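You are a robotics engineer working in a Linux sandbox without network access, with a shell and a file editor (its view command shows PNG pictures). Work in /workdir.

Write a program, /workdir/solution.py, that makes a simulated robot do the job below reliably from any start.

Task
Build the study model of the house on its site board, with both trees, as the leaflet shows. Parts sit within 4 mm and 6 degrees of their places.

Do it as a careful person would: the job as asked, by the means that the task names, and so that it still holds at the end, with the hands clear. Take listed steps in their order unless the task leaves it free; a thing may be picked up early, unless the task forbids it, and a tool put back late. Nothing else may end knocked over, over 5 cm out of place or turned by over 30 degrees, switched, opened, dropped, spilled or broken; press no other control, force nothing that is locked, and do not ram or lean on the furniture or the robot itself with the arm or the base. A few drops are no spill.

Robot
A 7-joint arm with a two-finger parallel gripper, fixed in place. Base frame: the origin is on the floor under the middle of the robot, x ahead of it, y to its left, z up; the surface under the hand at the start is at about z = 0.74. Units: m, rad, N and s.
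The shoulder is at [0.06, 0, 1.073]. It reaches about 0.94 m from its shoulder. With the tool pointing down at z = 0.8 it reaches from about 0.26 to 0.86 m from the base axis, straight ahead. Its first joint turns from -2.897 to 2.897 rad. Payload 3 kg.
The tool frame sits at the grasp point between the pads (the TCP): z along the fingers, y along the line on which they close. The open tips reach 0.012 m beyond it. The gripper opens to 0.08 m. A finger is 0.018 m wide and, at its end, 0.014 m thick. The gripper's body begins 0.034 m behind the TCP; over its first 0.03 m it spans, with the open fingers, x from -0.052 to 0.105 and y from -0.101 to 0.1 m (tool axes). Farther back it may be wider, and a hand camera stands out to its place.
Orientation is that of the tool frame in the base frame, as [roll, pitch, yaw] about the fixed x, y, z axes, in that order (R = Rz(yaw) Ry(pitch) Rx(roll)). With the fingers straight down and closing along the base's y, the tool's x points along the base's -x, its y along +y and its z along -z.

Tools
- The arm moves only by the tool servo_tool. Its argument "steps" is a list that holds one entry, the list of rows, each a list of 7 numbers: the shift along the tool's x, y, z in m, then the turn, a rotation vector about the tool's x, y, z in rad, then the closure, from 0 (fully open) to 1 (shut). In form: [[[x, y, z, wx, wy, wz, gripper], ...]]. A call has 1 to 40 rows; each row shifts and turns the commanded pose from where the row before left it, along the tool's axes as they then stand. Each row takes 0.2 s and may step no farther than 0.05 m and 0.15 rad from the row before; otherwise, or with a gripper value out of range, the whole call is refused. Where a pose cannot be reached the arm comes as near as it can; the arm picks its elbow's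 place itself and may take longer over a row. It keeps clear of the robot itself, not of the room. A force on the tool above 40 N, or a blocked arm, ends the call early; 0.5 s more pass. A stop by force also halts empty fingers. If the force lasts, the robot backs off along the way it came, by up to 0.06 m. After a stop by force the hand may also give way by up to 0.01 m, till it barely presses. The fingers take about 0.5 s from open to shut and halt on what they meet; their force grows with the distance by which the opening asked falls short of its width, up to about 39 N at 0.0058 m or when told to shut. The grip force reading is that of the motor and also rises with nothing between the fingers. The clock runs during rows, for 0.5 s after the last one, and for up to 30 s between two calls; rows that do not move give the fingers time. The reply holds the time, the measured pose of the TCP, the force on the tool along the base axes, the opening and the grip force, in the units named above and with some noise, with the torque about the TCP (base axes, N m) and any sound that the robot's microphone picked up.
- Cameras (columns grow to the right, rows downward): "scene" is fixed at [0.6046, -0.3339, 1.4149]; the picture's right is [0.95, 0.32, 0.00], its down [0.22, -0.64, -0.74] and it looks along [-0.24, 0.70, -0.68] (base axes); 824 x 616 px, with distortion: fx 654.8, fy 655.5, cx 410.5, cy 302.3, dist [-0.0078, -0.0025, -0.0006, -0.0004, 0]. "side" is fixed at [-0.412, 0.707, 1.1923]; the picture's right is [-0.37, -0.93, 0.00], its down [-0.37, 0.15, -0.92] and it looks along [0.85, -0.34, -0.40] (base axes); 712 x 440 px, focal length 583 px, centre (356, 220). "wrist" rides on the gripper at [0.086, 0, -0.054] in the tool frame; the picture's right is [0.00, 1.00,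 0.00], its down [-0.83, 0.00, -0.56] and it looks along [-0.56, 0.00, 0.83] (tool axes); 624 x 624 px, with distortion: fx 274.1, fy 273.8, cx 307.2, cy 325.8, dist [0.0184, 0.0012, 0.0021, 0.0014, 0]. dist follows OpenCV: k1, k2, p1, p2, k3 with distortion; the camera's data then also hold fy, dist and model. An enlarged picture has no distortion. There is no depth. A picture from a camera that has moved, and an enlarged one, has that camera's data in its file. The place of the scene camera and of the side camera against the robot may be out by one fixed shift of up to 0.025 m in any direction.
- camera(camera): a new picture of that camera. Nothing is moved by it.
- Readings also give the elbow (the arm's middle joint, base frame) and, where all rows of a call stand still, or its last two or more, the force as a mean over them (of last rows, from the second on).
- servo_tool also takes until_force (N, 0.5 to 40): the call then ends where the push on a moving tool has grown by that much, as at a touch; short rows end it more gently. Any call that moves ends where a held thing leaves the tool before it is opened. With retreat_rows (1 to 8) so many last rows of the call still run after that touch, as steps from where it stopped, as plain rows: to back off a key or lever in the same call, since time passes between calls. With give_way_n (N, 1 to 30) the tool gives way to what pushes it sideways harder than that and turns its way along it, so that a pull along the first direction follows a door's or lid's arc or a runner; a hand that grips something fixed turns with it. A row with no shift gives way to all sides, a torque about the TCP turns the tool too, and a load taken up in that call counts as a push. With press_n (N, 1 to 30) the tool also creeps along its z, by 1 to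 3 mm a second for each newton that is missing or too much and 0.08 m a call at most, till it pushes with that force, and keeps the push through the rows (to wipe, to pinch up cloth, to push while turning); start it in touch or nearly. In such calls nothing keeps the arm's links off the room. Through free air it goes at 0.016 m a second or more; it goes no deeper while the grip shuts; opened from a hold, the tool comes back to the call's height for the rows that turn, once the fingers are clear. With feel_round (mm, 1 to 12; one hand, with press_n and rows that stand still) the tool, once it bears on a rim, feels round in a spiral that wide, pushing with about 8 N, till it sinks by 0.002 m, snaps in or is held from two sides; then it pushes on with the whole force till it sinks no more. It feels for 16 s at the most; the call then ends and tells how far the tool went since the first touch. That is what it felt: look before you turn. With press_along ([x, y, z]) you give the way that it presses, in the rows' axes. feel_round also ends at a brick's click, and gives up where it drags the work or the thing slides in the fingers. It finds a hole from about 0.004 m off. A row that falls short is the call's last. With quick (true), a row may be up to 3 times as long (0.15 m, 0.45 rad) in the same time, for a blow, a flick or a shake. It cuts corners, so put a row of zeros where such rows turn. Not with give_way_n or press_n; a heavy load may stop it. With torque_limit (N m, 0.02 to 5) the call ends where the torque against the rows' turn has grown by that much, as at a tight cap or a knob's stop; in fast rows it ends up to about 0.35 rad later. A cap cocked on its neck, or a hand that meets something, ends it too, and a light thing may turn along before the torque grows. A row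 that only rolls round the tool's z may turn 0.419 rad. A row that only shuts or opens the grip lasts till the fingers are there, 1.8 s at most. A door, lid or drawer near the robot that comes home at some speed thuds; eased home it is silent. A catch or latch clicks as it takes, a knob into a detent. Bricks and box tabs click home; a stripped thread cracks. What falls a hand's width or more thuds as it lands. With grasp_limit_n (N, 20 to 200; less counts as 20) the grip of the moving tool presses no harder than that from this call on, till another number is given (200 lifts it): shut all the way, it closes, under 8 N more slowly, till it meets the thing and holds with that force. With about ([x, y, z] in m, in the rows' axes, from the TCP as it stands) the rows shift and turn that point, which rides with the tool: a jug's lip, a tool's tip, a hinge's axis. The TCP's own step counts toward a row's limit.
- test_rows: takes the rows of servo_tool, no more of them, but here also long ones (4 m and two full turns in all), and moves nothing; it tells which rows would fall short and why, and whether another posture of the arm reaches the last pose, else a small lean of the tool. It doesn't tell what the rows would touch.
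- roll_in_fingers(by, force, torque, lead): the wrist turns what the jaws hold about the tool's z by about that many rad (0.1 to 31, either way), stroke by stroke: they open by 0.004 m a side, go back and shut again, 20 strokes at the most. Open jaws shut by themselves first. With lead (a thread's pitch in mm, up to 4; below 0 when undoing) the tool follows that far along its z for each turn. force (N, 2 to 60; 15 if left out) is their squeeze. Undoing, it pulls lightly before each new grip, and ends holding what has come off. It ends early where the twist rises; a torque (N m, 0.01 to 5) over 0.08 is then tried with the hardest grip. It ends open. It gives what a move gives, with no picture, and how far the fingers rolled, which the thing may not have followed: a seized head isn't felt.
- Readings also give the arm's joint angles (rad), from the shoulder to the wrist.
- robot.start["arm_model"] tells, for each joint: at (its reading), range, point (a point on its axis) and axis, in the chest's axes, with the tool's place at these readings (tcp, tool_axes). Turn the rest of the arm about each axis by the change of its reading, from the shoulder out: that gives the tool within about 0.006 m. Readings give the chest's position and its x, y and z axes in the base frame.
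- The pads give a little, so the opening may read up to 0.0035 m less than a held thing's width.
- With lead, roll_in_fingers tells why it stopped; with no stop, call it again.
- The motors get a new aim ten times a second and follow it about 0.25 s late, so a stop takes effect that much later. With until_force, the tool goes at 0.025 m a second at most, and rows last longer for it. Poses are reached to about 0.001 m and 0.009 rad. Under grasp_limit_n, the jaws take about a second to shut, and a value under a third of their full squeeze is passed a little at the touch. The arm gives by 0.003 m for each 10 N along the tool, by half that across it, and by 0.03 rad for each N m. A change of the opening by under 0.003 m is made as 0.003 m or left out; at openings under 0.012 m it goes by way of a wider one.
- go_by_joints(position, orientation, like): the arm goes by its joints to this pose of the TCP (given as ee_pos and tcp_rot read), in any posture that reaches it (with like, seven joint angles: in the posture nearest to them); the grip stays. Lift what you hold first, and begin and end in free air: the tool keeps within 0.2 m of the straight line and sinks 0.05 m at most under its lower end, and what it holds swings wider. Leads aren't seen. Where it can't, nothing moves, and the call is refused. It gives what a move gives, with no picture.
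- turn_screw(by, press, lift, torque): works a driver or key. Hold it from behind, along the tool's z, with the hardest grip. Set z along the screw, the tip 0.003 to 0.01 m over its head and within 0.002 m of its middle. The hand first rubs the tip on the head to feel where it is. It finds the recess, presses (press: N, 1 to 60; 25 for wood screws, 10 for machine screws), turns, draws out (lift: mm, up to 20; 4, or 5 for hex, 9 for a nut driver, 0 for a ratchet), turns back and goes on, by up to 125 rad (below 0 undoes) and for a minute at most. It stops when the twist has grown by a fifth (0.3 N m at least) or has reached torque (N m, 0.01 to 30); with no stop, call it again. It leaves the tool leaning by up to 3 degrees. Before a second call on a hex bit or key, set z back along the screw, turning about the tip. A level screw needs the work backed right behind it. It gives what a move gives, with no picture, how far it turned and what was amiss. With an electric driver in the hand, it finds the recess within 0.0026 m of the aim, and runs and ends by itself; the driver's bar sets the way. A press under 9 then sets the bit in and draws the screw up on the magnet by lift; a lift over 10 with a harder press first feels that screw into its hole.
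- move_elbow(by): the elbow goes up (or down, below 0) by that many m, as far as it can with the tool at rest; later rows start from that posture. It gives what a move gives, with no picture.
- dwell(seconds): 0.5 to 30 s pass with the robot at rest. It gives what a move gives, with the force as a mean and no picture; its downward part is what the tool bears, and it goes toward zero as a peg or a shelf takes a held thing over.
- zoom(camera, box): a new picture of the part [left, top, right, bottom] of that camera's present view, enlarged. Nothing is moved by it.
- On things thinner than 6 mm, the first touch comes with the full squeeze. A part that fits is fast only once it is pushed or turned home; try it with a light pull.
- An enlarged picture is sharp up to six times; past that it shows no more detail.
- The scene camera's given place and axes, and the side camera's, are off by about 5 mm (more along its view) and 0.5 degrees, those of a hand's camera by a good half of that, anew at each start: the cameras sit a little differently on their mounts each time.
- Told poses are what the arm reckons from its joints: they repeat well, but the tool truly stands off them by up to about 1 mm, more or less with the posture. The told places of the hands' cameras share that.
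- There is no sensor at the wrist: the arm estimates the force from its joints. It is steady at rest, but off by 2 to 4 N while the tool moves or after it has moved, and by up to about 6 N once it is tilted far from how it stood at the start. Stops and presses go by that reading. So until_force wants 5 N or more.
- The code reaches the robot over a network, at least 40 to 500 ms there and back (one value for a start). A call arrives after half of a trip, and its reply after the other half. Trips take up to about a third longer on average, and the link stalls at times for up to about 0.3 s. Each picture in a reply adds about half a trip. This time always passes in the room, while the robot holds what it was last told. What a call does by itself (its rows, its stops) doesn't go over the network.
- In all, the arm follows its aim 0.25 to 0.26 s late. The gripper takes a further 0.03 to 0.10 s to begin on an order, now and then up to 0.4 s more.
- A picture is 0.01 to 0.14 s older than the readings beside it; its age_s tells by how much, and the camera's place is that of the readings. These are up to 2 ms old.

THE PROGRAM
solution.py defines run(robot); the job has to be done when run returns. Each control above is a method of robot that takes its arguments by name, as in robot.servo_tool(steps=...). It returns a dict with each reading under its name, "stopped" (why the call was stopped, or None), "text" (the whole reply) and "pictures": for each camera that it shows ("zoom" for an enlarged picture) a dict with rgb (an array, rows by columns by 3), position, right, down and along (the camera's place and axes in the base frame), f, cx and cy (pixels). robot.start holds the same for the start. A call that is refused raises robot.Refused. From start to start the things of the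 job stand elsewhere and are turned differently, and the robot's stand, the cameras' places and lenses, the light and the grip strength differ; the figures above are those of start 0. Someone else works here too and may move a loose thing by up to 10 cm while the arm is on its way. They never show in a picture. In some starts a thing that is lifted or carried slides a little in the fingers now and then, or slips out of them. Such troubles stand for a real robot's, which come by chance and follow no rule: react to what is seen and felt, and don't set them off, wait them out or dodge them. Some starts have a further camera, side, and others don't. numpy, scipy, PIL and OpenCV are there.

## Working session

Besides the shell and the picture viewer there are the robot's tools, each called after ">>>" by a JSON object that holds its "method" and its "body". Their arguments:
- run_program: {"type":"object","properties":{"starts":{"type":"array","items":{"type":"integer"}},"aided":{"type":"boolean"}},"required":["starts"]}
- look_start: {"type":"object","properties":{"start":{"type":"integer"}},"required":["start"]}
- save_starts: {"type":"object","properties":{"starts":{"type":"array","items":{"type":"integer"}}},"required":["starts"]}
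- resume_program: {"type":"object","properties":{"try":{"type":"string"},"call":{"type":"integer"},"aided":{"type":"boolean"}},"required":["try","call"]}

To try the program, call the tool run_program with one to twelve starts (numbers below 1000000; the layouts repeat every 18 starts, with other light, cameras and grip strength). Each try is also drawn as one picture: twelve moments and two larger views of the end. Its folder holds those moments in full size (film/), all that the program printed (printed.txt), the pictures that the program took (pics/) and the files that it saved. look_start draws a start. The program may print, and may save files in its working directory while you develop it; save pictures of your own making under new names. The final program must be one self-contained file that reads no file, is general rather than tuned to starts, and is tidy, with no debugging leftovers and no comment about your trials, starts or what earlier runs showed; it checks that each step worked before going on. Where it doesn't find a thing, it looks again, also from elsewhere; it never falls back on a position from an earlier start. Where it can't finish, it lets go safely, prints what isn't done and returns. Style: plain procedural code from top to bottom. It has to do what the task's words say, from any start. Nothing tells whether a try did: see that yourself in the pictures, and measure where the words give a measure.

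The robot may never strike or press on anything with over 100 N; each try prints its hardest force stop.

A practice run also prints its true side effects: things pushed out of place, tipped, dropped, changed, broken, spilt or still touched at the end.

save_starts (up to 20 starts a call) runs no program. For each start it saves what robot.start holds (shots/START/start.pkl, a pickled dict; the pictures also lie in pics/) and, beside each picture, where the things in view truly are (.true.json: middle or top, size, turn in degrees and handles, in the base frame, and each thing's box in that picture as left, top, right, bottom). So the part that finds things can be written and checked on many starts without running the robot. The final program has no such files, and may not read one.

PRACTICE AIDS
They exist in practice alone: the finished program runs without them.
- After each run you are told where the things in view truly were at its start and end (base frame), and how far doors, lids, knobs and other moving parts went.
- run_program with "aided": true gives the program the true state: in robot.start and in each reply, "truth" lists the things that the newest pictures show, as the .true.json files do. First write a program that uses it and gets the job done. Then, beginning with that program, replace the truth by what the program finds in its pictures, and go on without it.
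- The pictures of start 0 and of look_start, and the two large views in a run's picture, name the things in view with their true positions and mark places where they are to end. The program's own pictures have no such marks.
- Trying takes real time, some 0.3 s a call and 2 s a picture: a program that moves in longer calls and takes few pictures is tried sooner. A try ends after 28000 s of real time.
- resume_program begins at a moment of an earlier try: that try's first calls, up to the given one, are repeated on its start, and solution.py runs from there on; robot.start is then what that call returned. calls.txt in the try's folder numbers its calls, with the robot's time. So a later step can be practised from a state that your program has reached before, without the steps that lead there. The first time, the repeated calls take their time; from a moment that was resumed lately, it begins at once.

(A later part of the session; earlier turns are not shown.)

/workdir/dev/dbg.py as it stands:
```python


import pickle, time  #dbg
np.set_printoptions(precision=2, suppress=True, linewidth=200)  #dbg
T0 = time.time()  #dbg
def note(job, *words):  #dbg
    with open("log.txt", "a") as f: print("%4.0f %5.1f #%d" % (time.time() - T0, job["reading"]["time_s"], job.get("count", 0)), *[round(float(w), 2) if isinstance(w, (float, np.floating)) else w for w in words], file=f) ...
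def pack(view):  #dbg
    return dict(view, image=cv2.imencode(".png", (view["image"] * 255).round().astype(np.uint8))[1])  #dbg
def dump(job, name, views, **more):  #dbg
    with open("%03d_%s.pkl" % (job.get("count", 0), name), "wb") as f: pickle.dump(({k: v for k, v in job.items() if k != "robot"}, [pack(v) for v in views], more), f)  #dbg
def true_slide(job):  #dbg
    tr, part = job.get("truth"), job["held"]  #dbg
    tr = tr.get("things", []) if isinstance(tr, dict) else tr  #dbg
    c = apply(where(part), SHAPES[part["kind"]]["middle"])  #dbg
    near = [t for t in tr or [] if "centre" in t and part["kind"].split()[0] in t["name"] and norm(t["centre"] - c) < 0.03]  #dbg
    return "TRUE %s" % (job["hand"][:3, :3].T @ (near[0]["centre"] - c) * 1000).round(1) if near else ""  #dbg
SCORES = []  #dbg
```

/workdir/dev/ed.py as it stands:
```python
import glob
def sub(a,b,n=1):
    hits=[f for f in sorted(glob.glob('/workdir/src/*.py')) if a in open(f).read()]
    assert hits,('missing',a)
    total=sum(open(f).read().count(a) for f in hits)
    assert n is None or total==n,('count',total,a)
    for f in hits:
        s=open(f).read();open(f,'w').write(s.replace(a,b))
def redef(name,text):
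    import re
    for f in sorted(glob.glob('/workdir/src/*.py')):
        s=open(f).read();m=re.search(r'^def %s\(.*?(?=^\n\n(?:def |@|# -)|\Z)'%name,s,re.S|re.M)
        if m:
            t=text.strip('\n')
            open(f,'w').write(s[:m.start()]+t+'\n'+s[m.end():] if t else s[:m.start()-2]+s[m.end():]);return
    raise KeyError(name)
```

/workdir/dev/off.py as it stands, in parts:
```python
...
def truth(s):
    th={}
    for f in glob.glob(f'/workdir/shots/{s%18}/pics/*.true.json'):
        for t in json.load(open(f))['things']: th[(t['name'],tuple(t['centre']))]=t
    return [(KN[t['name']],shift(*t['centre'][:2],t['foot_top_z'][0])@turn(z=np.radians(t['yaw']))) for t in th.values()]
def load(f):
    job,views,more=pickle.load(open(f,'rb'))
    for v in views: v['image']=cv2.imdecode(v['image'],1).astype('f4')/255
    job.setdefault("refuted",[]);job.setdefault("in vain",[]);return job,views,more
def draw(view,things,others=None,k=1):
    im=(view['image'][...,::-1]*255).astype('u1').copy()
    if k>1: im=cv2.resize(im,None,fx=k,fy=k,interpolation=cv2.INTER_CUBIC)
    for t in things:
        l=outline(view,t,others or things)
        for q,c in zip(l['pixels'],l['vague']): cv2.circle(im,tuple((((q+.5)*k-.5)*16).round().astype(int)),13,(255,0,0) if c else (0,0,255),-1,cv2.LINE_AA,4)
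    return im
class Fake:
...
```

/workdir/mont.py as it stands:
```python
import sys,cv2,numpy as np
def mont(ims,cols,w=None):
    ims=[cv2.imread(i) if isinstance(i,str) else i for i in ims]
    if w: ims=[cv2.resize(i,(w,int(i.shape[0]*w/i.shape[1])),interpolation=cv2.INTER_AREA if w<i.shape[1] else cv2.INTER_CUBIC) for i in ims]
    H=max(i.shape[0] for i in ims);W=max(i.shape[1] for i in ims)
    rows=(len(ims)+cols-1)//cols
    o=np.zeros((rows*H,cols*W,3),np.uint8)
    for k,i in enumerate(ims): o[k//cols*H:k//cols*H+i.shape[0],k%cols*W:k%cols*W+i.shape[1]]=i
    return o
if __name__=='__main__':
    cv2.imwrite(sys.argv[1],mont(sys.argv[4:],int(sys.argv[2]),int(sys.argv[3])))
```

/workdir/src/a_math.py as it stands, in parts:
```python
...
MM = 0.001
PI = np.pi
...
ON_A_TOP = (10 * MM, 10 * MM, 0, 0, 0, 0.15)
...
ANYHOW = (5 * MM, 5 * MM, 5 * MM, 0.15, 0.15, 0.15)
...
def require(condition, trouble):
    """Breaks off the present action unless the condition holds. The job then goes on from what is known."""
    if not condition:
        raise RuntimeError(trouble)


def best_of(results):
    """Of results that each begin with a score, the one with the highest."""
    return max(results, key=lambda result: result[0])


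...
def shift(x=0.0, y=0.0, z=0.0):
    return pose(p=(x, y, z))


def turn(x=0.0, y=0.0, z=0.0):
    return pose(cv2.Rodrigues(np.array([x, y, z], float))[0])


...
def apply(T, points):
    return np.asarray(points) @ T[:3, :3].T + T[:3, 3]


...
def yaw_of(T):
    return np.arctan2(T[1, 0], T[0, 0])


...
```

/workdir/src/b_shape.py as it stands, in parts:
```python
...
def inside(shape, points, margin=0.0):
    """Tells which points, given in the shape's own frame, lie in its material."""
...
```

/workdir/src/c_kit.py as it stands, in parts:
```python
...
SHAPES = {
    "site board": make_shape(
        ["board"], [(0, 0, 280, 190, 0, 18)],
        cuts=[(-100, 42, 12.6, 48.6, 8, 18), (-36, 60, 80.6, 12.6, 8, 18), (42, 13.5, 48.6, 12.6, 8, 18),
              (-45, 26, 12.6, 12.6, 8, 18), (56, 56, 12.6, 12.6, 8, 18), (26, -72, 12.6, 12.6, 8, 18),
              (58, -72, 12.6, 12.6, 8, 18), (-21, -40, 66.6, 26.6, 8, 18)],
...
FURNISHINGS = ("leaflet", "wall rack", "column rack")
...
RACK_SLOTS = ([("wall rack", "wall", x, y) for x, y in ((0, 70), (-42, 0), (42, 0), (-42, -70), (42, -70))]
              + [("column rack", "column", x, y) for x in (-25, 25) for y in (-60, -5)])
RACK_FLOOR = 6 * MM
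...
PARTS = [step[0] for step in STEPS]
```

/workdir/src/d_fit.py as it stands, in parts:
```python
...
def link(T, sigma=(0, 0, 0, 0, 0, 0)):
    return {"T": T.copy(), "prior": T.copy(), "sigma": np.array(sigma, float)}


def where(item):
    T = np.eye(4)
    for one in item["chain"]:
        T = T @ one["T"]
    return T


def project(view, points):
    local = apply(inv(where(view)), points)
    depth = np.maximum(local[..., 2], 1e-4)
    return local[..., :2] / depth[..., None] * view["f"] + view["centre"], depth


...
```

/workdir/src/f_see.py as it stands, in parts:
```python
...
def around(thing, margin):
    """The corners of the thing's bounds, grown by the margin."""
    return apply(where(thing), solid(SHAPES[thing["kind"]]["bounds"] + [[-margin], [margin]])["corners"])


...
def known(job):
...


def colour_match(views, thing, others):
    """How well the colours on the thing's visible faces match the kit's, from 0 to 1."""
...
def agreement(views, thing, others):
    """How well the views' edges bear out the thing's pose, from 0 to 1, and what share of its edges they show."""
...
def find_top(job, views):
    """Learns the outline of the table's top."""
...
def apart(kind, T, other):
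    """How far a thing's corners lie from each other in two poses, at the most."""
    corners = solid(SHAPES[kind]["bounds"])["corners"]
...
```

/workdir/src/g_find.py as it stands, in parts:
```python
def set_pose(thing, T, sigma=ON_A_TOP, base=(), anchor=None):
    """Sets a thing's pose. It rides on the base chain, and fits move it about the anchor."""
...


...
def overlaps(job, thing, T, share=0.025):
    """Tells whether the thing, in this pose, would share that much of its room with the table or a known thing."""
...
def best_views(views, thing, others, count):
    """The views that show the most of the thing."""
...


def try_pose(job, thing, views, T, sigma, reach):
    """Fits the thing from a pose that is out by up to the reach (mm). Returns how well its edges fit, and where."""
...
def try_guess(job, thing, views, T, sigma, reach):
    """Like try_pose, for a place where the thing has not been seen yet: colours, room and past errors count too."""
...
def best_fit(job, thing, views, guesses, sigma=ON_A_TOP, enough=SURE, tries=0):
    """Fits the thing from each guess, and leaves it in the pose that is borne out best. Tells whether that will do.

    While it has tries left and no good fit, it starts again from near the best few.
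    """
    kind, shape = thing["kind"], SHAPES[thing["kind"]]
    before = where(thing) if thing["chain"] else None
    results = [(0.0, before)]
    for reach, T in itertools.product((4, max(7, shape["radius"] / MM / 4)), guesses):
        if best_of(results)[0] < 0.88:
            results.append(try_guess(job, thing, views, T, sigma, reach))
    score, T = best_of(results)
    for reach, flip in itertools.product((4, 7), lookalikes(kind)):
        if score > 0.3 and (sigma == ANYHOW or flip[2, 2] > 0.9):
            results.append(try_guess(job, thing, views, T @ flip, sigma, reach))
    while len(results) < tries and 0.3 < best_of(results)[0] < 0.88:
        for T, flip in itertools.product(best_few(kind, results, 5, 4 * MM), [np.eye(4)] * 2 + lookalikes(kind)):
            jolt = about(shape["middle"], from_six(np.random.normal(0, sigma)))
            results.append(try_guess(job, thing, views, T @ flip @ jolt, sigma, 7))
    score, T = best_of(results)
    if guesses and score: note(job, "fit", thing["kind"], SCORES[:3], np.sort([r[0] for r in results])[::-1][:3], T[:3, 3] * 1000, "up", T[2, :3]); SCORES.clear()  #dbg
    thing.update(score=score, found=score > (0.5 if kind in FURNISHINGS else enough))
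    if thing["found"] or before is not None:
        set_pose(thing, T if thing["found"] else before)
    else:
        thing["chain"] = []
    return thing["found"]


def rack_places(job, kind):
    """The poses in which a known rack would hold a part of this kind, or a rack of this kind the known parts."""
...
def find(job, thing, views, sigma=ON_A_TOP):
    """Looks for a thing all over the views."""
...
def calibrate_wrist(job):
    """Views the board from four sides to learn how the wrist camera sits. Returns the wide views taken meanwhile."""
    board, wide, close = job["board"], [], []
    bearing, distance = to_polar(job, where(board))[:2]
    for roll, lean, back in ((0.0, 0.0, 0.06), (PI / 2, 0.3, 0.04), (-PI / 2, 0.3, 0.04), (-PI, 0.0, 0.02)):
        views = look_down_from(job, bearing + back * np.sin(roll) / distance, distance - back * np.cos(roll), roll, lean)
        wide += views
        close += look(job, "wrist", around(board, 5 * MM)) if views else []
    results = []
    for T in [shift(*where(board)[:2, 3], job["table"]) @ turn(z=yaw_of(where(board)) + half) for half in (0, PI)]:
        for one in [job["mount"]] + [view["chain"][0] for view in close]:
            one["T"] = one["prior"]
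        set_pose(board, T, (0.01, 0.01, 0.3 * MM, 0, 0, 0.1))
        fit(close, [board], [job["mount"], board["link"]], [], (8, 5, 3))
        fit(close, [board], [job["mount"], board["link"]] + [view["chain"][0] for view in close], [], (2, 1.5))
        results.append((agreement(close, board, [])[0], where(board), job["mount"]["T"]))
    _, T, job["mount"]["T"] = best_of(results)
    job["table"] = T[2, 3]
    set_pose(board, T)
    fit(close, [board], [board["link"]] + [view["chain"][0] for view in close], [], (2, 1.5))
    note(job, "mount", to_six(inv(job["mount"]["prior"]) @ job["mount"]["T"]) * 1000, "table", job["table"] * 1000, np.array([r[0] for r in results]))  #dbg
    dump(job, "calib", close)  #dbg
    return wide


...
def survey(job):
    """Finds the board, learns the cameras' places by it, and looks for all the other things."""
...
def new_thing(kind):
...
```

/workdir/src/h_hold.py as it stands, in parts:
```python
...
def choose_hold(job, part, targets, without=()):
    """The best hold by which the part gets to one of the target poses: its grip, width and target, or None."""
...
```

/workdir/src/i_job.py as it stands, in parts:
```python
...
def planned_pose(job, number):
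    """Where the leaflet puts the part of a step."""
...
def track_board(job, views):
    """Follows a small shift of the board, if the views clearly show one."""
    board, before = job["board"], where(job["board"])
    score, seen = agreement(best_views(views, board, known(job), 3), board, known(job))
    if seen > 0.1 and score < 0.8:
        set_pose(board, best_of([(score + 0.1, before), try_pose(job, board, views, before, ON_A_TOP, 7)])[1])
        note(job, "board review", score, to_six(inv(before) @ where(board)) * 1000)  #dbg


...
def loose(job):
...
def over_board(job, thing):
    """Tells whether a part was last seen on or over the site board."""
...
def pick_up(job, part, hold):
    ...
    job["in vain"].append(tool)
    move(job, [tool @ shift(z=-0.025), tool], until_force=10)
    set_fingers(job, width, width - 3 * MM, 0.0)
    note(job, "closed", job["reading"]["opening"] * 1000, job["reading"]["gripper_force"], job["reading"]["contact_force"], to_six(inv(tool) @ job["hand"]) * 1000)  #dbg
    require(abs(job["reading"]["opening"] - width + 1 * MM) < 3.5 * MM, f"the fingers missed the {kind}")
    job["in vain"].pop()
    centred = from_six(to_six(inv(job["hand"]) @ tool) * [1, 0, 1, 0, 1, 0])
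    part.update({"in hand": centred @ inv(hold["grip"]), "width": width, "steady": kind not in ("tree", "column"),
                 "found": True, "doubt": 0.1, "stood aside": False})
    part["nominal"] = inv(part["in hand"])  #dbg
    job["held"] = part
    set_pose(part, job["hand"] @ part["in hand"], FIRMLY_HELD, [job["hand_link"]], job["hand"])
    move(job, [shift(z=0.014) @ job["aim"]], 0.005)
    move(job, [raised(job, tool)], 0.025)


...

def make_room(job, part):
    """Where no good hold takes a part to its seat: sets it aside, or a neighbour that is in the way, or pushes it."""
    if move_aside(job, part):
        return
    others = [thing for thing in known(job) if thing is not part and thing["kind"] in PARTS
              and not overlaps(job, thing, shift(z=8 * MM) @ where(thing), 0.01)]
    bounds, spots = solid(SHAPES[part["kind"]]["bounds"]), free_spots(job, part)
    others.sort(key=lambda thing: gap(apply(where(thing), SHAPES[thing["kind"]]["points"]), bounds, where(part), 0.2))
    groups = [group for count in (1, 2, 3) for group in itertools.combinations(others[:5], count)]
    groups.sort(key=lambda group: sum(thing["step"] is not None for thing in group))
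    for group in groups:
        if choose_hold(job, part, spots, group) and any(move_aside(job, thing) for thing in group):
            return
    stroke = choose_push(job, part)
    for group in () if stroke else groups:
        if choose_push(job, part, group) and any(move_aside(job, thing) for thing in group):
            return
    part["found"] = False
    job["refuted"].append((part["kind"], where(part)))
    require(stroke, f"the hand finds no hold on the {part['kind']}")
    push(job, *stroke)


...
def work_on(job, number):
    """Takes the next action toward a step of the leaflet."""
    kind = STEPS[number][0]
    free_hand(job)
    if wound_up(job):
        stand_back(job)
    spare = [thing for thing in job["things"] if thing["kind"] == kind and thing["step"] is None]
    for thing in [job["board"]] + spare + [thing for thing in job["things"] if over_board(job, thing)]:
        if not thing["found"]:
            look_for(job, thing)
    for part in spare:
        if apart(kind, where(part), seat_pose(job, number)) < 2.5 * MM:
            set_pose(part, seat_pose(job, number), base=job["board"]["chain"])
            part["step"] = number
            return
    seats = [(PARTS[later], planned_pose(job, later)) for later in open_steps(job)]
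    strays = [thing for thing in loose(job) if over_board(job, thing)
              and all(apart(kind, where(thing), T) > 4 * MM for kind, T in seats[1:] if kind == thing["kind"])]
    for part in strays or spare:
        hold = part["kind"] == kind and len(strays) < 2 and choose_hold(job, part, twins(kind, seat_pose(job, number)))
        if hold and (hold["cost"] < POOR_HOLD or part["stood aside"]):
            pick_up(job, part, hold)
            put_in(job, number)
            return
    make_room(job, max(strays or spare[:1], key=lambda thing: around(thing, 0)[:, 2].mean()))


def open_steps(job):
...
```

```bash
cd /workdir; grep -h "board review" runs/04*/log.txt runs/03[89]*/log.txt| awk '{print $6}' | sort -n | uniq -c | tr '\n' ';'; for s in 76 77 78 79 80 81 82 83 85 87; do ./an 041_start$s 190; done
```

```text
      1 0.47;      1 0.48;      1 0.63;      1 0.69;      6 0.7;      7 0.71;      1 0.72;      4 0.73;      6 0.74;     14 0.75;      3 0.76;      6 0.77;      4 0.78;      4 0.79;      1 0.8;== 041_start76
[2 window] #41 ASIDE window wall
[2 window] #44 SETBACK the window wall is not where it was seen
[2 window] #44 ASIDE window wall
[2 window] #48 SLID? 0.65 0.94
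[3 column] #74 BLOCKED 15.04 left 9.54 4.0:-0.4,0.0,4.4 F1 6.2:-0.3,-0.2,5.4 F1 8.3:-0.3,-0.2,5.5 F8
[13 beam] #200 BLOCKED 15.24 left 2.34 4.0:0.0,0.0,4.0 F1 6.2:-0.2,-0.2,6.7 F1 8.4:0.1,-0.4,8.6 F2 10.6:-0.2,-0.3,10.7 F2 12.8:-0.2,-0.9,11.4 F4 15.0:0.0,-0.4,12.9 F4
== 041_start77
[3 column] #62 BLOCKED 15.19 left 9.79 4.0:-0.1,-0.5,3.6 F1 6.2:-0.1,-0.3,5.3 F2 8.4:0.0,-0.3,5.4 F9
[4 column] #76 STOP stopped in row 7: the held thing left the tool; the commanded pose is now the measured one [0.5555, -0.3002, 0.9015] [0.9, -0.1, 0.3] 0.0
[4 column] #76 SETBACK the column slipped out of the fingers
[5 column] #106 BLOCKED 15.22 left 9.42 4.0:-0.2,0.1,3.8 F1 6.2:-0.1,0.2,5.7 F2 8.4:0.1,0.1,5.8 F10
[13 beam] #204 BLOCKED 15.47 left 3.17 4.0:0.1,-0.2,4.3 F0 6.2:0.2,0.1,6.3 F0 8.5:0.2,0.0,8.0 F1 10.7:0.1,-0.1,10.5 F1 13.0:0.0,-0.5,11.8 F3 15.2:-0.5,0.5,12.3 F9
[13 beam] #211 BLOCKED 15.24 left 2.54 4.0:0.1,0.3,3.3 F-0 6.2:0.1,0.0,6.3 F-0 8.4:0.2,-0.4,8.6 F-0 10.6:0.1,-0.5,10.2 F-1 12.8:-0.3,0.0,11.6 F2 15.0:-0.6,0.6,12.7 F4
[16 tree] #249 board review 0.77 [-0. -0. 0. -0. 0. 0.]
[16 tree] #249 REVIEW leaflet 0.4 0.21
[16 tree] #254 SLID? 0.54 0.97
== 041_start78
[3 column] #62 BLOCKED 15.84 left 9.34 4.0:-0.2,0.2,3.8 F0 6.3:-0.3,0.0,6.3 F-0 8.6:-0.2,-0.2,6.5 F4
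[3 column] #69 BLOCKED 14.74 left 9.24 4.0:0.0,-0.2,3.1 F-0 6.1:-0.2,-0.3,5.5 F0 8.2:-0.2,-0.3,5.5 F4
[3 column] #76 BLOCKED 15.58 left 9.48 4.0:-0.4,-0.3,3.8 F-0 6.3:-0.5,-0.3,6.0 F1 8.5:-0.5,-0.2,6.1 F8
[3 column] #83 BLOCKED 15.12 left 9.52 4.0:-0.4,0.1,4.4 F2 6.2:-0.4,0.0,5.5 F4 8.4:-0.4,0.0,5.6 F9
[4 column] #104 BLOCKED 15.8 left 9.5 4.0:0.1,0.0,4.1 F0 6.3:0.3,0.0,6.1 F1 8.6:0.0,0.1,6.3 F5
[4 column] #111 BLOCKED 15.89 left 8.99 4.0:0.0,-0.1,3.6 F1 6.3:-0.1,-0.3,6.4 F0 8.6:-0.3,-0.2,6.9 F5
[6 column] #146 BLOCKED 14.67 left 9.87 4.0:0.1,0.3,3.6 F1 6.1:0.2,0.1,4.8 F3 8.2:0.1,0.2,4.8 F8
[6 column] #153 BLOCKED 14.93 left 9.63 4.0:-0.1,0.1,3.2 F0 6.2:-0.2,-0.1,5.3 F2 8.3:-0.2,0.0,5.3 F6
[11 notched] #212 SLID? 0.68 0.96
[13 beam] #244 BLOCKED 14.26 left 4.16 4.0:-0.2,-0.1,3.9 F0 6.0:-0.3,-0.2,5.2 F1 8.1:0.1,-0.3,7.8 F1 10.1:-0.1,0.6,9.9 F0 12.2:-0.2,0.3,10.1 F2
[14 roof] #258 STOP stopped in row 4: the held thing left the tool; the commanded pose is now the measured one [0.5694, -0.0506, 0.8586] [-0.5, -1.6, -0.9] 0.0
[14 roof] #258 SETBACK the roof slipped out of the fingers
[14 roof] #266 board review 0.79 [0. 0. 0. 0. -0. 0.]
== 041_start79
[7 staircase] #108 ASIDE staircase
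[13 beam] #186 BLOCKED 14.63 left 4.13 4.0:0.1,0.2,4.1 F0 6.1:0.3,-0.1,6.6 F0 8.2:0.2,0.0,7.9 F0 10.3:0.1,-0.1,9.9 F2 12.4:0.3,-0.1,10.5 F8
[13 beam] #193 BLOCKED 13.72 left 2.92 4.0:-0.2,-0.1,3.5 F1 6.3:-0.4,0.1,5.5 F1 8.7:-0.3,-0.1,8.1 F2 11.0:-0.3,0.0,9.9 F3 13.4:-0.7,-1.0,10.8 F6
[13 beam] #200 BLOCKED 14.45 left 4.45 4.0:-0.1,-0.3,3.8 F1 6.1:0.0,-0.3,5.4 F1 8.2:0.0,-0.3,8.0 F1 10.2:0.2,0.6,9.8 F2 12.3:0.2,0.3,10.0 F6
== 041_start80
[2 window] #45 SLID? 0.82 0.94
[4 column] #76 STOP stopped in row 19: the held thing left the tool; the commanded pose is now the measured one [0.3847, 0.4137, 0.9034] [2.1, 0.3, -0.1] 0.0
[4 column] #76 SETBACK the column slipped out of the fingers
[4 column] #85 STOP stopped in row 12: the held thing left the tool; the commanded pose is now the measured one [0.673, 0.1817, 0.9028] [-1.4, 1.5, -0.7] 0.0
[4 column] #85 SETBACK the column slipped out of the fingers
[6 column] #119 ASIDE column
[9 terrace] #167 SLID? 0.58 0.95
[12 beam] #207 SLID? 0.84 0.97
[14 roof] #232 SETBACK the roof is not where it was seen
== 041_start81
[3 column] #62 BLOCKED 15.0 left 9.3 4.0:-0.2,-0.2,4.4 F2 6.2:-0.4,-0.1,5.5 F5 8.3:-0.2,0.0,5.7 F10
[7 staircase] #118 STOP stopped in row 16: the held thing left the tool; the commanded pose is now the measured one [0.4127, 0.4612, 0.8981] [0.5, 0.4, 0.4] 0.0
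[7 staircase] #118 SETBACK the staircase slipped out of the fingers
[12 beam] #186 BLOCKED 14.9 left 8.2 4.0:0.0,0.1,3.8 F2 6.2:0.3,0.4,5.8 F3 8.3:0.2,0.3,6.7 F4
[13 beam] #200 STOP stopped in row 4: the held thing left the tool; the commanded pose is now the measured one [0.3817, 0.2107, 0.8547] [1.6, -0.8, 0.7] 0.0
[13 beam] #200 SETBACK the beam slipped out of the fingers
[13 beam] #206 ASIDE beam
[13 beam] #209 SETBACK the beam is not where it was seen
[13 beam] #215 ASIDE beam
[13 beam] #220 ASIDE beam
[13 beam] #232 BLOCKED 13.22 left 4.62 4.0:-0.1,-0.3,3.2 F2 6.2:0.1,0.0,5.8 F2 8.5:0.0,-0.2,8.1 F2 10.7:0.0,-0.4,8.6 F4
== 041_start82
[4 column] #68 board review 0.47 [-1.34 -0.95 -0. 0. 0. 1.46]
[5 column] #82 board review 0.48 [-1.57 -1.05 -0. 0. 0. 0.41]
[13 beam] #178 SLID? 0.88 0.98
[14 roof] #191 board review 0.78 [-1.21 -1.37 -0. -0. -0. 0.42]
[15 tree] #205 board review 0.69 [-3.14 -1.85 -0. -0. 0. 31.32]
[15 tree] #205 REVIEW leaflet 0.43 0.22
[16 tree] #225 board review 0.75 [-0.95 -0.61 -0. 0. 0. -3.55]
== 041_start83
[12 beam] #170 BLOCKED 15.24 left 4.64 4.0:0.1,-0.1,3.8 F1 6.2:-0.1,-0.1,5.9 F1 8.4:-0.1,-0.4,8.5 F1 10.6:0.0,-0.5,10.2 F3 12.8:-0.2,-0.6,10.6 F4
[13 beam] #188 BLOCKED 15.09 left 4.79 4.0:-0.1,-0.2,3.9 F2 6.2:0.1,0.1,6.3 F1 8.4:0.0,0.2,8.0 F1 10.5:0.0,0.4,10.1 F2 12.7:-0.1,0.2,10.3 F6
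[16 tree] #234 BLOCKED 15.79 left 8.89 4.0:-0.1,0.0,3.6 F2 6.3:-0.2,-0.1,5.8 F2 8.6:0.0,-0.4,6.9 F3
== 041_start85
[5 column] #90 BLOCKED 14.59 left 10.89 4.0:0.9,-0.1,3.7 F2
[6 column] #111 BLOCKED 15.36 left 9.06 4.0:0.0,-0.1,4.9 F1 6.2:0.1,-0.2,6.2 F4 8.5:0.2,-0.2,6.3 F8
[13 beam] #195 BLOCKED 15.27 left 4.47 4.0:-0.2,0.4,4.7 F2 6.2:-0.1,0.2,6.7 F2 8.4:-0.2,0.2,9.0 F1 10.6:-0.4,0.0,10.5 F3 12.8:-0.6,-0.2,10.8 F6
[13 beam] #202 BLOCKED 15.07 left 3.47 4.0:0.1,0.0,3.9 F1 6.2:0.0,0.0,5.9 F1 8.4:0.0,-0.1,8.0 F2 10.5:-0.2,-0.2,10.4 F1 12.7:-0.3,-0.4,11.2 F3 14.9:-0.4,-0.1,11.6 F8
== 041_start87
[1 red] #37 BLOCKED 15.87 left 9.57 4.0:-0.2,-0.2,3.5 F-0 6.3:-0.1,-0.4,5.7 F1 8.6:-0.2,-0.2,6.3 F5
[3 column] #69 BLOCKED 14.81 left 9.31 4.0:-0.4,-0.6,3.8 F1 6.1:-0.2,-0.3,5.4 F2 8.3:-0.1,-0.3,5.5 F8
[5 column] #104 BLOCKED 15.7 left 9.7 4.0:-0.1,0.0,3.7 F0 6.3:-0.2,0.0,5.9 F-1 8.6:-0.2,0.1,6.0 F4
[5 column] #111 BLOCKED 15.19 left 9.99 4.0:-0.1,-0.1,3.3 F1 6.2:-0.3,-0.3,5.2 F3 8.4:-0.3,-0.4,5.2 F8
[5 column] #116 SLID? 0.84 0.94
[9 terrace] #167 SLID? 0.58 0.97
[12 beam] #207 BLOCKED 15.5 left 2.1 4.0:0.0,0.1,4.2 F-0 6.2:-0.2,0.1,6.7 F-2 8.5:0.0,-0.2,8.6 F-1 10.7:-0.1,0.0,11.0 F-2 13.0:-0.1,-0.2,11.7 F2 15.2:-0.5,-0.3,13.4 F4
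[13 beam] #225 BLOCKED 16.24 left 4.54 4.0:-0.2,-0.4,4.3 F0 6.4:-0.2,-0.5,6.9 F0 8.7:-0.2,-0.3,9.2 F-1 11.1:0.0,-0.4,11.5 F0 13.5:-0.3,-0.2,11.7 F3
[13 beam] #232 BLOCKED 15.25 left 2.35 4.0:0.0,-0.3,3.8 F0 6.2:0.1,-0.4,5.8 F1 8.4:-0.1,-0.4,8.1 F1 10.6:0.1,-0.3,10.9 F0 12.8:-0.2,-0.6,11.8 F3 15.0:-0.6,-0.6,12.9 F2
[13 beam] #236 SLID? 0.86 0.97
[13 beam] #243 BLOCKED 15.74 left 5.14 4.0:-0.1,0.2,3.9 F-1 6.3:-0.1,0.0,6.3 F-2 8.6:-0.1,0.0,8.7 F0 10.9:-0.2,-0.1,10.5 F2 13.2:0.0,-0.6,10.6 F7
```

```bash
cd /workdir; cat > /tmp/e.py <<'E'
exec(open('/workdir/dev/ed.py').read())
sub('''if score > 0.3 and (sigma == ANYHOW or flip[2, 2] > 0.9):''','''if score > 0.3 and (sigma == ANYHOW or norm((T @ flip - T)[2]) < 0.1):''')
sub('''    if seen > 0.1 and score < 0.8:
        set_pose(board, best_of([(score + 0.1, before), try_pose(job, board, views, before, ON_A_TOP, 7)])[1])''','''    if seen > 0.1 and score < 0.6:
        set_pose(board, best_of([(0.8, before), try_pose(job, board, views, before, ON_A_TOP, 7)])[1])''')
sub('''[], (8, 5, 3))''','''[], (45, 30, 20, 12, 8, 5, 3))''')
sub('''    _, T, job["mount"]["T"] = best_of(results)
    job["table"] = T[2, 3]
''','''    score, T, job["mount"]["T"] = best_of(results)
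    require(score > 0.75, "the views of the site board do not agree")
    job["table"] = T[2, 3]
''')
sub('''    thing.update(score=score, found=score > (0.5 if kind in FURNISHINGS else enough))''','''    thing.update({"score": score, "found": score > (0.5 if kind in FURNISHINGS else enough), "hemmed in": None})''')
sub('''            "stood aside": False}''','''            "stood aside": False, "hemmed in": None}''')
sub('''"found": True, "doubt": 0.1, "stood aside": False})''','''"found": True, "doubt": 0.1, "stood aside": False, "hemmed in": False})''')
sub('''def make_room(job, part):
    """Where no good hold takes a part to its seat: sets it aside, or a neighbour that is in the way, or pushes it."""
''','''def hemmed_in(job, part):
    """Tells whether a part has to be got out now, because the growing house would leave the hand no good hold on it."""
    if part["hemmed in"] is None and part["kind"] in PARTS:
        last = max(number for number in open_steps(job) if PARTS[number] == part["kind"])
        house = [dict(new_thing(PARTS[number]), chain=[link(planned_pose(job, number))]) for number in range(last)]
        parts = [thing for thing in loose(job) if thing["kind"] in PARTS]
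        now, later = (choose_hold(dict(job, things=job["things"] + more), part, [where(part)], parts)
                      for more in ([], house))
        part["hemmed in"] = bool(now) and (not later or later["cost"] > now["cost"] + 3)
    return part["hemmed in"]


def make_room(job, part):
    """Where no good hold takes a part to its seat: sets it aside, or a neighbour that is in the way, or pushes it."""
    part["hemmed in"] = True
''')
sub('''    strays = [thing for thing in loose(job) if over_board(job, thing)
              and all(apart(kind, where(thing), T) > 4 * MM for kind, T in seats[1:] if kind == thing["kind"])]
''','''    strays = [thing for thing in loose(job) if (over_board(job, thing) or hemmed_in(job, thing))
              and all(apart(kind, where(thing), T) > 4 * MM for kind, T in seats[1:] if kind == thing["kind"])]
''')
E
python3 /tmp/e.py; cat t9.py; cat > t43.py <<'E'
exec(open('dev/off.py').read())
import time
_n=note
def note(*a): pass
fs=sorted(glob.glob('runs/04*/*survey.pkl')+glob.glob('runs/03[26]*/*survey.pkl')+glob.glob('runs/026*/*survey.pkl'))
for f in fs[int(sys.argv[1])::2]:
    if 'start86' in f: continue
    t0=time.time()
    job,views,_=load(f);s=int(f.split('start')[1].split('/')[0]);job['robot']=Fake(0)
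    find_top(job,views)
    for thing in 2 * job["things"][1:]:
        if thing["score"] < 0.8:
            thing["found"] = False
            find(job, thing, views)
    out=[]
    for t in job['things'][2:4]:
        if not t['found']: out.append('NO '+t['kind']);continue
        T=where(t);sc=[try_guess(job,t,views,X,ON_A_TOP,4)[0] for X in (T@turn(z=PI),T)]
        n=sum(min(norm(P[:2,3]-X[:2,3]) for X in [T@shift(x*MM,y*MM) for r,e,x,y in RACK_SLOTS if r==t['kind']])<.004 for k,P in truth(s))
        out.append('%s %.2f flip %.2f n%d'%(t['kind'][:4],sc[1],sc[0],n))
    bad=[]
    for t in job['things'][4:]:
        if not t['found']: bad.append('miss '+t['kind'])
        elif t['kind']!='tree':
            d=min([apart(k,where(t),P) for k,P in truth(s) if k==t['kind']],default=0)
            if d>.004: bad.append('%s %.0fmm %.2f'%(t['kind'],d*1000,t['score']))
    print(s,out,bad,round(time.time()-t0),flush=True)
E
python3 t43.py 0 > /tmp/a0 & python3 t43.py 1 > /tmp/a1; wait; cat /tmp/a0 /tmp/a1
```

```text
exec(open('dev/off.py').read())
def note(*a): pass
def main():
  for s in map(int,sys.argv[1:]):
    job,V,_=load(f'dev/lab{s}.pkl');ref=[(t['kind'],where(t)) for t in known(job)];t0=time.time()
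    for v in V: v['cast']=colour_cast(v['image']);v['robot'][0]=(hand_shape(.08),)+v['robot'][0][1:]
    for t in job['things'][1:]: t['found']=False;t['chain']=[];t['score']=0
    o=[];job['top']=job['shoulder'][:2]+ring(16)[:,:2];find_top(job,V);o.append('top %.2f'%cv2.contourArea(job['top'].astype('f4')))
    for t in 2*job['things'][1:]:
        if t['score']<.8: t['found']=False;find(job,t,V)
    for t in job['things'][1:]:
        e=min([apart(t['kind'],where(t),T)*1000 for k,T in ref if k==t['kind']],default=-1) if t['found'] else 999
        if e>1.5 or t['score']<.8: o.append('%s e%.1f s%.2f'%(t['kind'],e,t['score']))
    print(s,'%.0fs'%(time.time()-t0),'; '.join(o))
if os.environ.get('PROF'):
    import cProfile,pstats;cProfile.run('main()','/tmp/p');pstats.Stats('/tmp/p').sort_stats('cumtime').print_stats(22)
else: main()Traceback (most recent call last):
  File "/workdir/t43.py", line 12, in <module>
    if thing["score"] < 0.8:
       ~~~~~^^^^^^^^^
KeyError: 'score'
Traceback (most recent call last):
  File "/workdir/t43.py", line 12, in <module>
    if thing["score"] < 0.8:
       ~~~~~^^^^^^^^^
KeyError: 'score'
```

```bash
cd /workdir; sed -i 's/^    job.setdefault("refuted"/    for t in job["things"]: t.setdefault("score",0.);t.setdefault("hemmed in",None);t.setdefault("stood aside",False)\n    job.setdefault("refuted"/' dev/off.py; python3 t43.py 0 > /tmp/a0 & python3 t43.py 1 > /tmp/a1; wait; cat /tmp/a0 /tmp/a1
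```

```text
Still running in the background as job /tmp/bash_jobs.1000/a574bf7b5bf7 (pid 10811).
```

```bash
cat /tmp/a0 /tmp/a1
```

```text
39 ['wall 0.92 flip 0.77 n5', 'colu 0.80 flip 0.62 n4'] [] 48
43 ['wall 0.91 flip 0.76 n5', 'colu 0.90 flip 0.69 n4'] ['miss beam'] 37
45 ['wall 0.91 flip 0.78 n5', 'colu 0.89 flip 0.68 n4'] [] 39
38 ['wall 0.93 flip 0.78 n5', 'colu 0.91 flip 0.66 n4'] [] 37
41 ['wall 0.96 flip 0.83 n5', 'colu 0.86 flip 0.65 n4'] [] 33
47 ['wall 0.91 flip 0.74 n5', 'colu 0.86 flip 0.62 n4'] [] 35
42 ['wall 0.92 flip 0.77 n5', 'colu 0.90 flip 0.63 n4'] [] 36
49 ['wall 0.93 flip 0.80 n5', 'colu 0.92 flip 0.72 n4'] [] 36
51 ['wall 0.87 flip 0.76 n5', 'colu 0.83 flip 0.67 n4'] [] 40
53 ['wall 0.72 flip 0.71 n2', 'colu 0.92 flip 0.66 n4'] [] 56
77 ['wall 0.92 flip 0.76 n5', 'colu 0.90 flip 0.64 n4'] [] 34
79 ['wall 0.95 flip 0.80 n5', 'colu 0.90 flip 0.65 n4'] [] 35
81 ['wall 0.95 flip 0.82 n5', 'colu 0.93 flip 0.65 n4'] [] 33
83 ['wall 0.93 flip 0.76 n5', 'colu 0.92 flip 0.69 n4'] [] 28
85 ['wall 0.93 flip 0.73 n5', 'colu 0.83 flip 0.64 n4'] [] 35
87 ['wall 0.81 flip 0.69 n5', 'colu 0.87 flip 0.63 n4'] [] 68
42 ['wall 0.91 flip 0.78 n5', 'colu 0.88 flip 0.64 n4'] [] 43
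44 ['wall 0.93 flip 0.78 n5', 'colu 0.90 flip 0.71 n4'] [] 34
36 ['wall 0.85 flip 0.69 n5', 'colu 0.86 flip 0.62 n4'] [] 59
40 ['wall 0.91 flip 0.75 n5', 'colu 0.87 flip 0.62 n4'] [] 34
46 ['wall 0.85 flip 0.69 n5', 'colu 0.90 flip 0.60 n4'] [] 40
37 ['wall 0.92 flip 0.73 n5', 'colu 0.93 flip 0.62 n4'] [] 33
48 ['wall 0.93 flip 0.76 n5', 'colu 0.92 flip 0.66 n4'] [] 34
50 ['wall 0.90 flip 0.72 n5', 'colu 0.93 flip 0.65 n4'] [] 38
52 ['wall 0.93 flip 0.78 n5', 'colu 0.93 flip 0.63 n4'] [] 33
76 ['wall 0.83 flip 0.72 n5', 'colu 0.85 flip 0.61 n4'] [] 59
78 ['wall 0.90 flip 0.75 n5', 'colu 0.87 flip 0.62 n4'] [] 38
80 ['wall 0.86 flip 0.73 n5', 'colu 0.87 flip 0.65 n4'] [] 41
82 ['wall 0.86 flip 0.67 n5', 'colu 0.88 flip 0.64 n4'] [] 39
84 ['wall 0.91 flip 0.73 n5', 'colu 0.92 flip 0.64 n4'] [] 32
```

```bash
cd /workdir; cat > t44.py <<'E'
exec(open('dev/off.py').read())
job,views,_=load(glob.glob('runs/036_start53/*survey.pkl')[0]);job['robot']=Fake(0)
find_top(job,views)
for thing in 2 * job["things"][1:]:
    if thing["score"] < 0.8 and ('wall' in thing['kind'] or thing['kind'] in FURNISHINGS):
        thing["found"] = False
        find(job, thing, views)
t=job['things'][2];ims=[]
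for i,v in enumerate(best_views(views,t,known(job),4)):
    im=draw(v,[t],known(job),k=4)
    p=project(v,around(t,.012))[0]*4;c=(p.min(0)+p.max(0))/2;r=np.ptp(p,axis=0).max()/2
    cv2.imwrite(f'/tmp/v{i}.png',cv2.getRectSubPix(im,(int(2*r),int(2*r)),tuple(c)));print(v['name'],agreement([v],t,known(job)))
os.system('python3 mont.py /tmp/o.png 2 600 '+' '.join(f'/tmp/v{i}.png' for i in range(4)))
for P in rack_places(job,'wall rack'): print(P[:2,3],yaw_of(P),try_guess(job,t,views,P,ON_A_TOP,4)[0])
E
python3 t44.py
```

```text
    fit leaflet [0.53, 0.41, 0.41] [0.69 0.69 0.58] [680.66 -72.46 742.02] up [-0.    0.87  0.49]
    fit wall rack [0.45, 0.44, 0.44] [0.34 0.32 0.32] [ 563.46 -324.7   740.02] up [-0.  0.  1.]
    fit column rack [0.66, 0.65, 0.59] [0.81 0.81 0.63] [ 548.81 -354.96  740.02] up [-0.  0.  1.]
    fit blue wall [0.47, 0.37, 0.35] [0.86 0.86 0.66] [459.74 163.72 746.02] up [0. 0. 1.]
    fit red wall [0.51, 0.36, 0.27] [0.87 0.87 0.69] [539.13 238.74 746.02] up [-0.  0.  1.]
    fit window wall [0.44, 0.32, 0.31] [0.87 0.87 0.67] [603.58 188.57 746.02] up [-0.  0.  1.]
    fit notched wall [0.46, 0.41, 0.38] [0.87 0.87 0.86] [529.03 155.2  746.02] up [ 0. -0.  1.]
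    fit notched wall [0.46, 0.41, 0.38] [0.86 0.62 0.32] [469.8  247.05 746.02] up [-0.  0.  1.]
    fit leaflet [0.53, 0.41, 0.41] [0.69 0.69 0.58] [680.66 -72.46 742.02] up [-0.    0.87  0.49]
    fit wall rack [] [0.72 0.72 0.71] [534.21 196.82 740.02] up [ 0. -0.  1.]
wrist (0.6918764394059662, 0.432183908045977)
wrist (0.7577380836427561, 0.4)
wrist (0.7102031508071154, 0.47586206896551725)
scene (0.7530768987700884, 0.4586206896551724)
[0.53 0.2 ] -1.693623121157938 0.7130328774191363
[0.53 0.2 ] -1.6901839152763274 0.7130528330490147
[0.53 0.2 ] -1.6930828369351882 0.7130632783755865
[0.53 0.2 ] -1.6997297335120796 0.7130622827188446
[0.53 0.2 ] -1.691057862000781 0.7130539423327742
```

View /tmp/o.png

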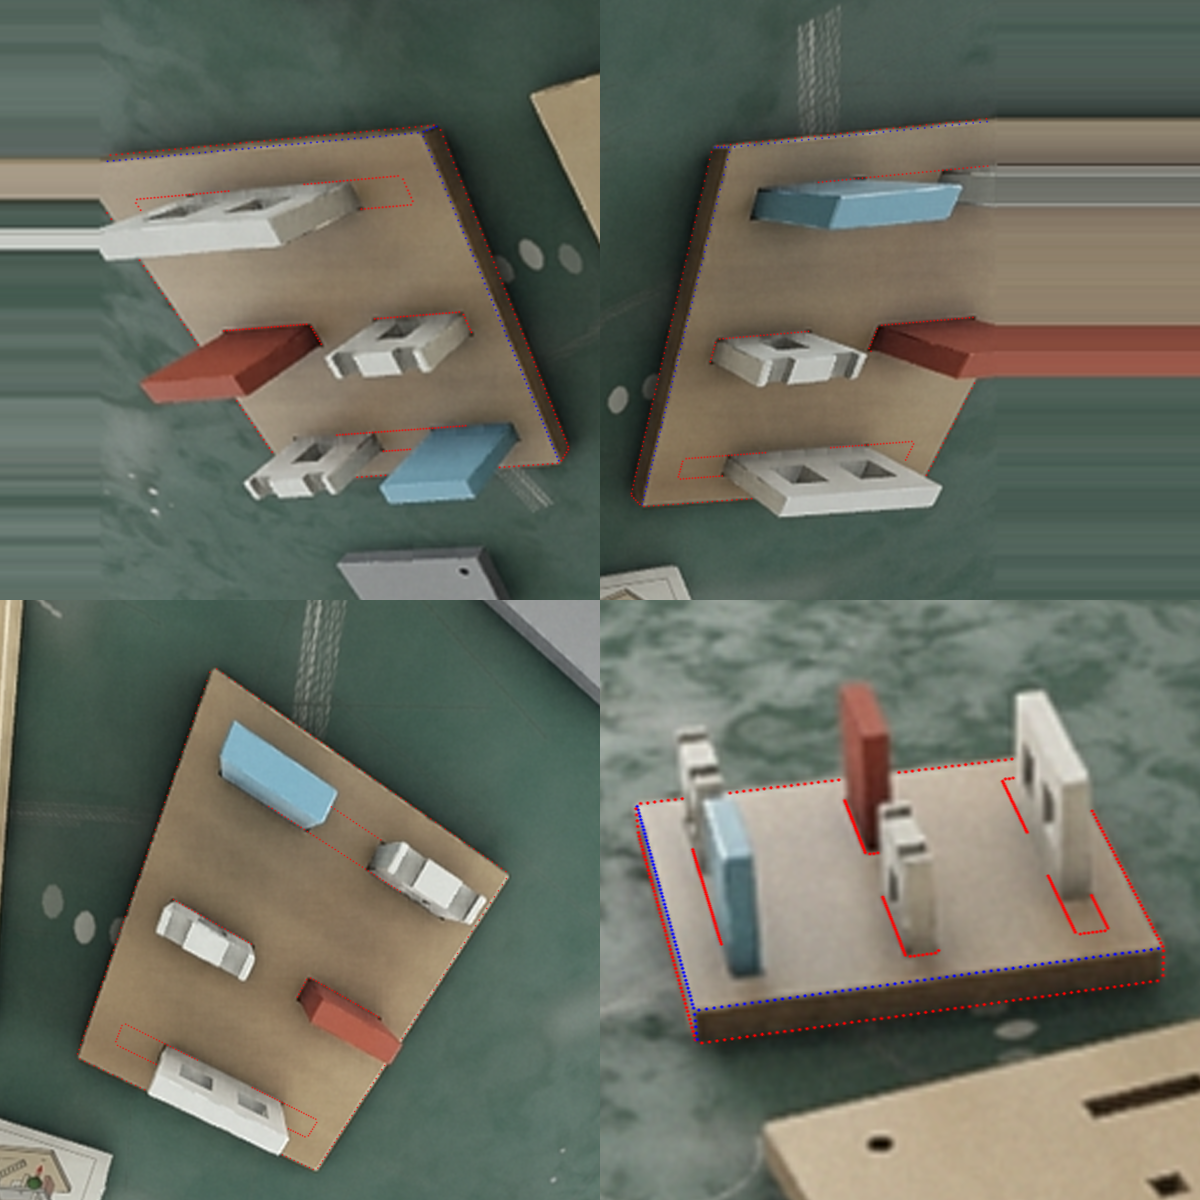

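```bash
cd /workdir; cat > /tmp/e.py <<'E'
exec(open('/workdir/dev/ed.py').read())
redef('overlaps','''def overlaps(job, thing, T, share=0.025):
    """Tells whether the thing, in this pose, would share that much of its room with the table or a known thing.

    The wall rack looks much the same either way round, so a wall may stand anywhere in it.
    """
    shape = SHAPES[thing["kind"]]
    core = apply(T, shape["skin"][::2, :3] - 2 * MM * shape["skin"][::2, 3:6])
    sunk = thing is not job["board"] and core[:, 2].min() < job["table"] - 2 * MM
    racked = thing["kind"].endswith("wall") and T[2, 2] > 0.99 and T[2, 3] > job["table"] + RACK_FLOOR / 2
    return sunk or any(inside(SHAPES[other["kind"]], apply(inv(where(other)), core)).mean() > share
                       for other in known(job) if other is not thing and not (racked and other["kind"] == "wall rack"))
''')
E
python3 /tmp/e.py; cat > t44.py <<'E'
exec(open('dev/off.py').read())
job,views,_=load(glob.glob('runs/026_start43/*survey.pkl')[0]);job['robot']=Fake(0)
find_top(job,views)
for thing in 2 * job["things"][1:]:
    if thing["score"] < 0.8:
        thing["found"] = False
        find(job, thing, views)
t=[t for t in job['things'] if not t['found']][0]
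for k,P in truth(43):
    if k=='beam':
        print(P[:3,3],try_guess(job,t,views,P,ON_A_TOP,4)[0],try_pose(job,t,views,P,ON_A_TOP,4)[0],colour_match(best_views(views,t,known(job),3),t,known(job)),[(v['name'],np.round(agreement([v],t,known(job)),2)) for v in views])
E
python3 t44.py | grep -v "wall\|column\|tree"
```

```text
    fit leaflet [0.42, 0.34, 0.34] [0.74 0.58 0.51] [563.42 505.95 742.  ] up [-0.    0.87  0.49]
    fit staircase [0.55, 0.49, 0.43] [0.97 0.  ] [905.46 191.69 740.  ] up [0. 0. 1.]
    fit long slab [0.74, 0.7, 0.6] [0.98 0.58 0.58] [609.33  80.76 740.  ] up [-0.  0.  1.]
    fit terrace slab [0.57, 0.56, 0.54] [0.9  0.72 0.72] [117.5  408.99 740.  ] up [-0.  0.  1.]
    fit beam [0.5, 0.41, 0.39] [0.95 0.  ] [383.73  93.76 740.  ] up [0. 0. 1.]
    fit beam [0.41, 0.36, 0.31] [0.6  0.6  0.49] [205.25 332.15 740.  ] up [0. 0. 1.]
    fit roof [0.51, 0.44, 0.38] [0.88 0.  ] [542.4  -31.26 740.  ] up [ 0. -0.  1.]
    fit leaflet [0.42, 0.34, 0.34] [0.74 0.58 0.5 ] [563.42 505.95 742.  ] up [-0.    0.87  0.49]
    fit beam [0.41, 0.36, 0.31] [0.6  0.6  0.49] [205.25 332.15 740.  ] up [0. 0. 1.]
[0.21 0.33 0.74] 0.5965450737272951 0.9245890008666345 0.6452002707885799 [('wrist', array([0.97, 0.34])), ('wrist', array([0.96, 0.46])), ('wrist', array([0.85, 0.04])), ('wrist', array([0.71, 0.46])), ('wrist', array([0., 0.])), ('scene', array([0.92, 0.48])), ('wrist', array([0.93, 0.11])), ('scene', array([0.89, 0.48]))]
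[0.39 0.09 0.74] 0.0 0.9773275442374748 1.0 [('wrist', array([0.97, 0.2 ])), ('wrist', array([0.97, 0.31])), ('wrist', array([0.98, 0.46])), ('wrist', array([0.96, 0.46])), ('wrist', array([0.52, 0.  ])), ('scene', array([0.97, 0.2 ])), ('wrist', array([0., 0.])), ('scene', array([0.97, 0.2 ]))]
```

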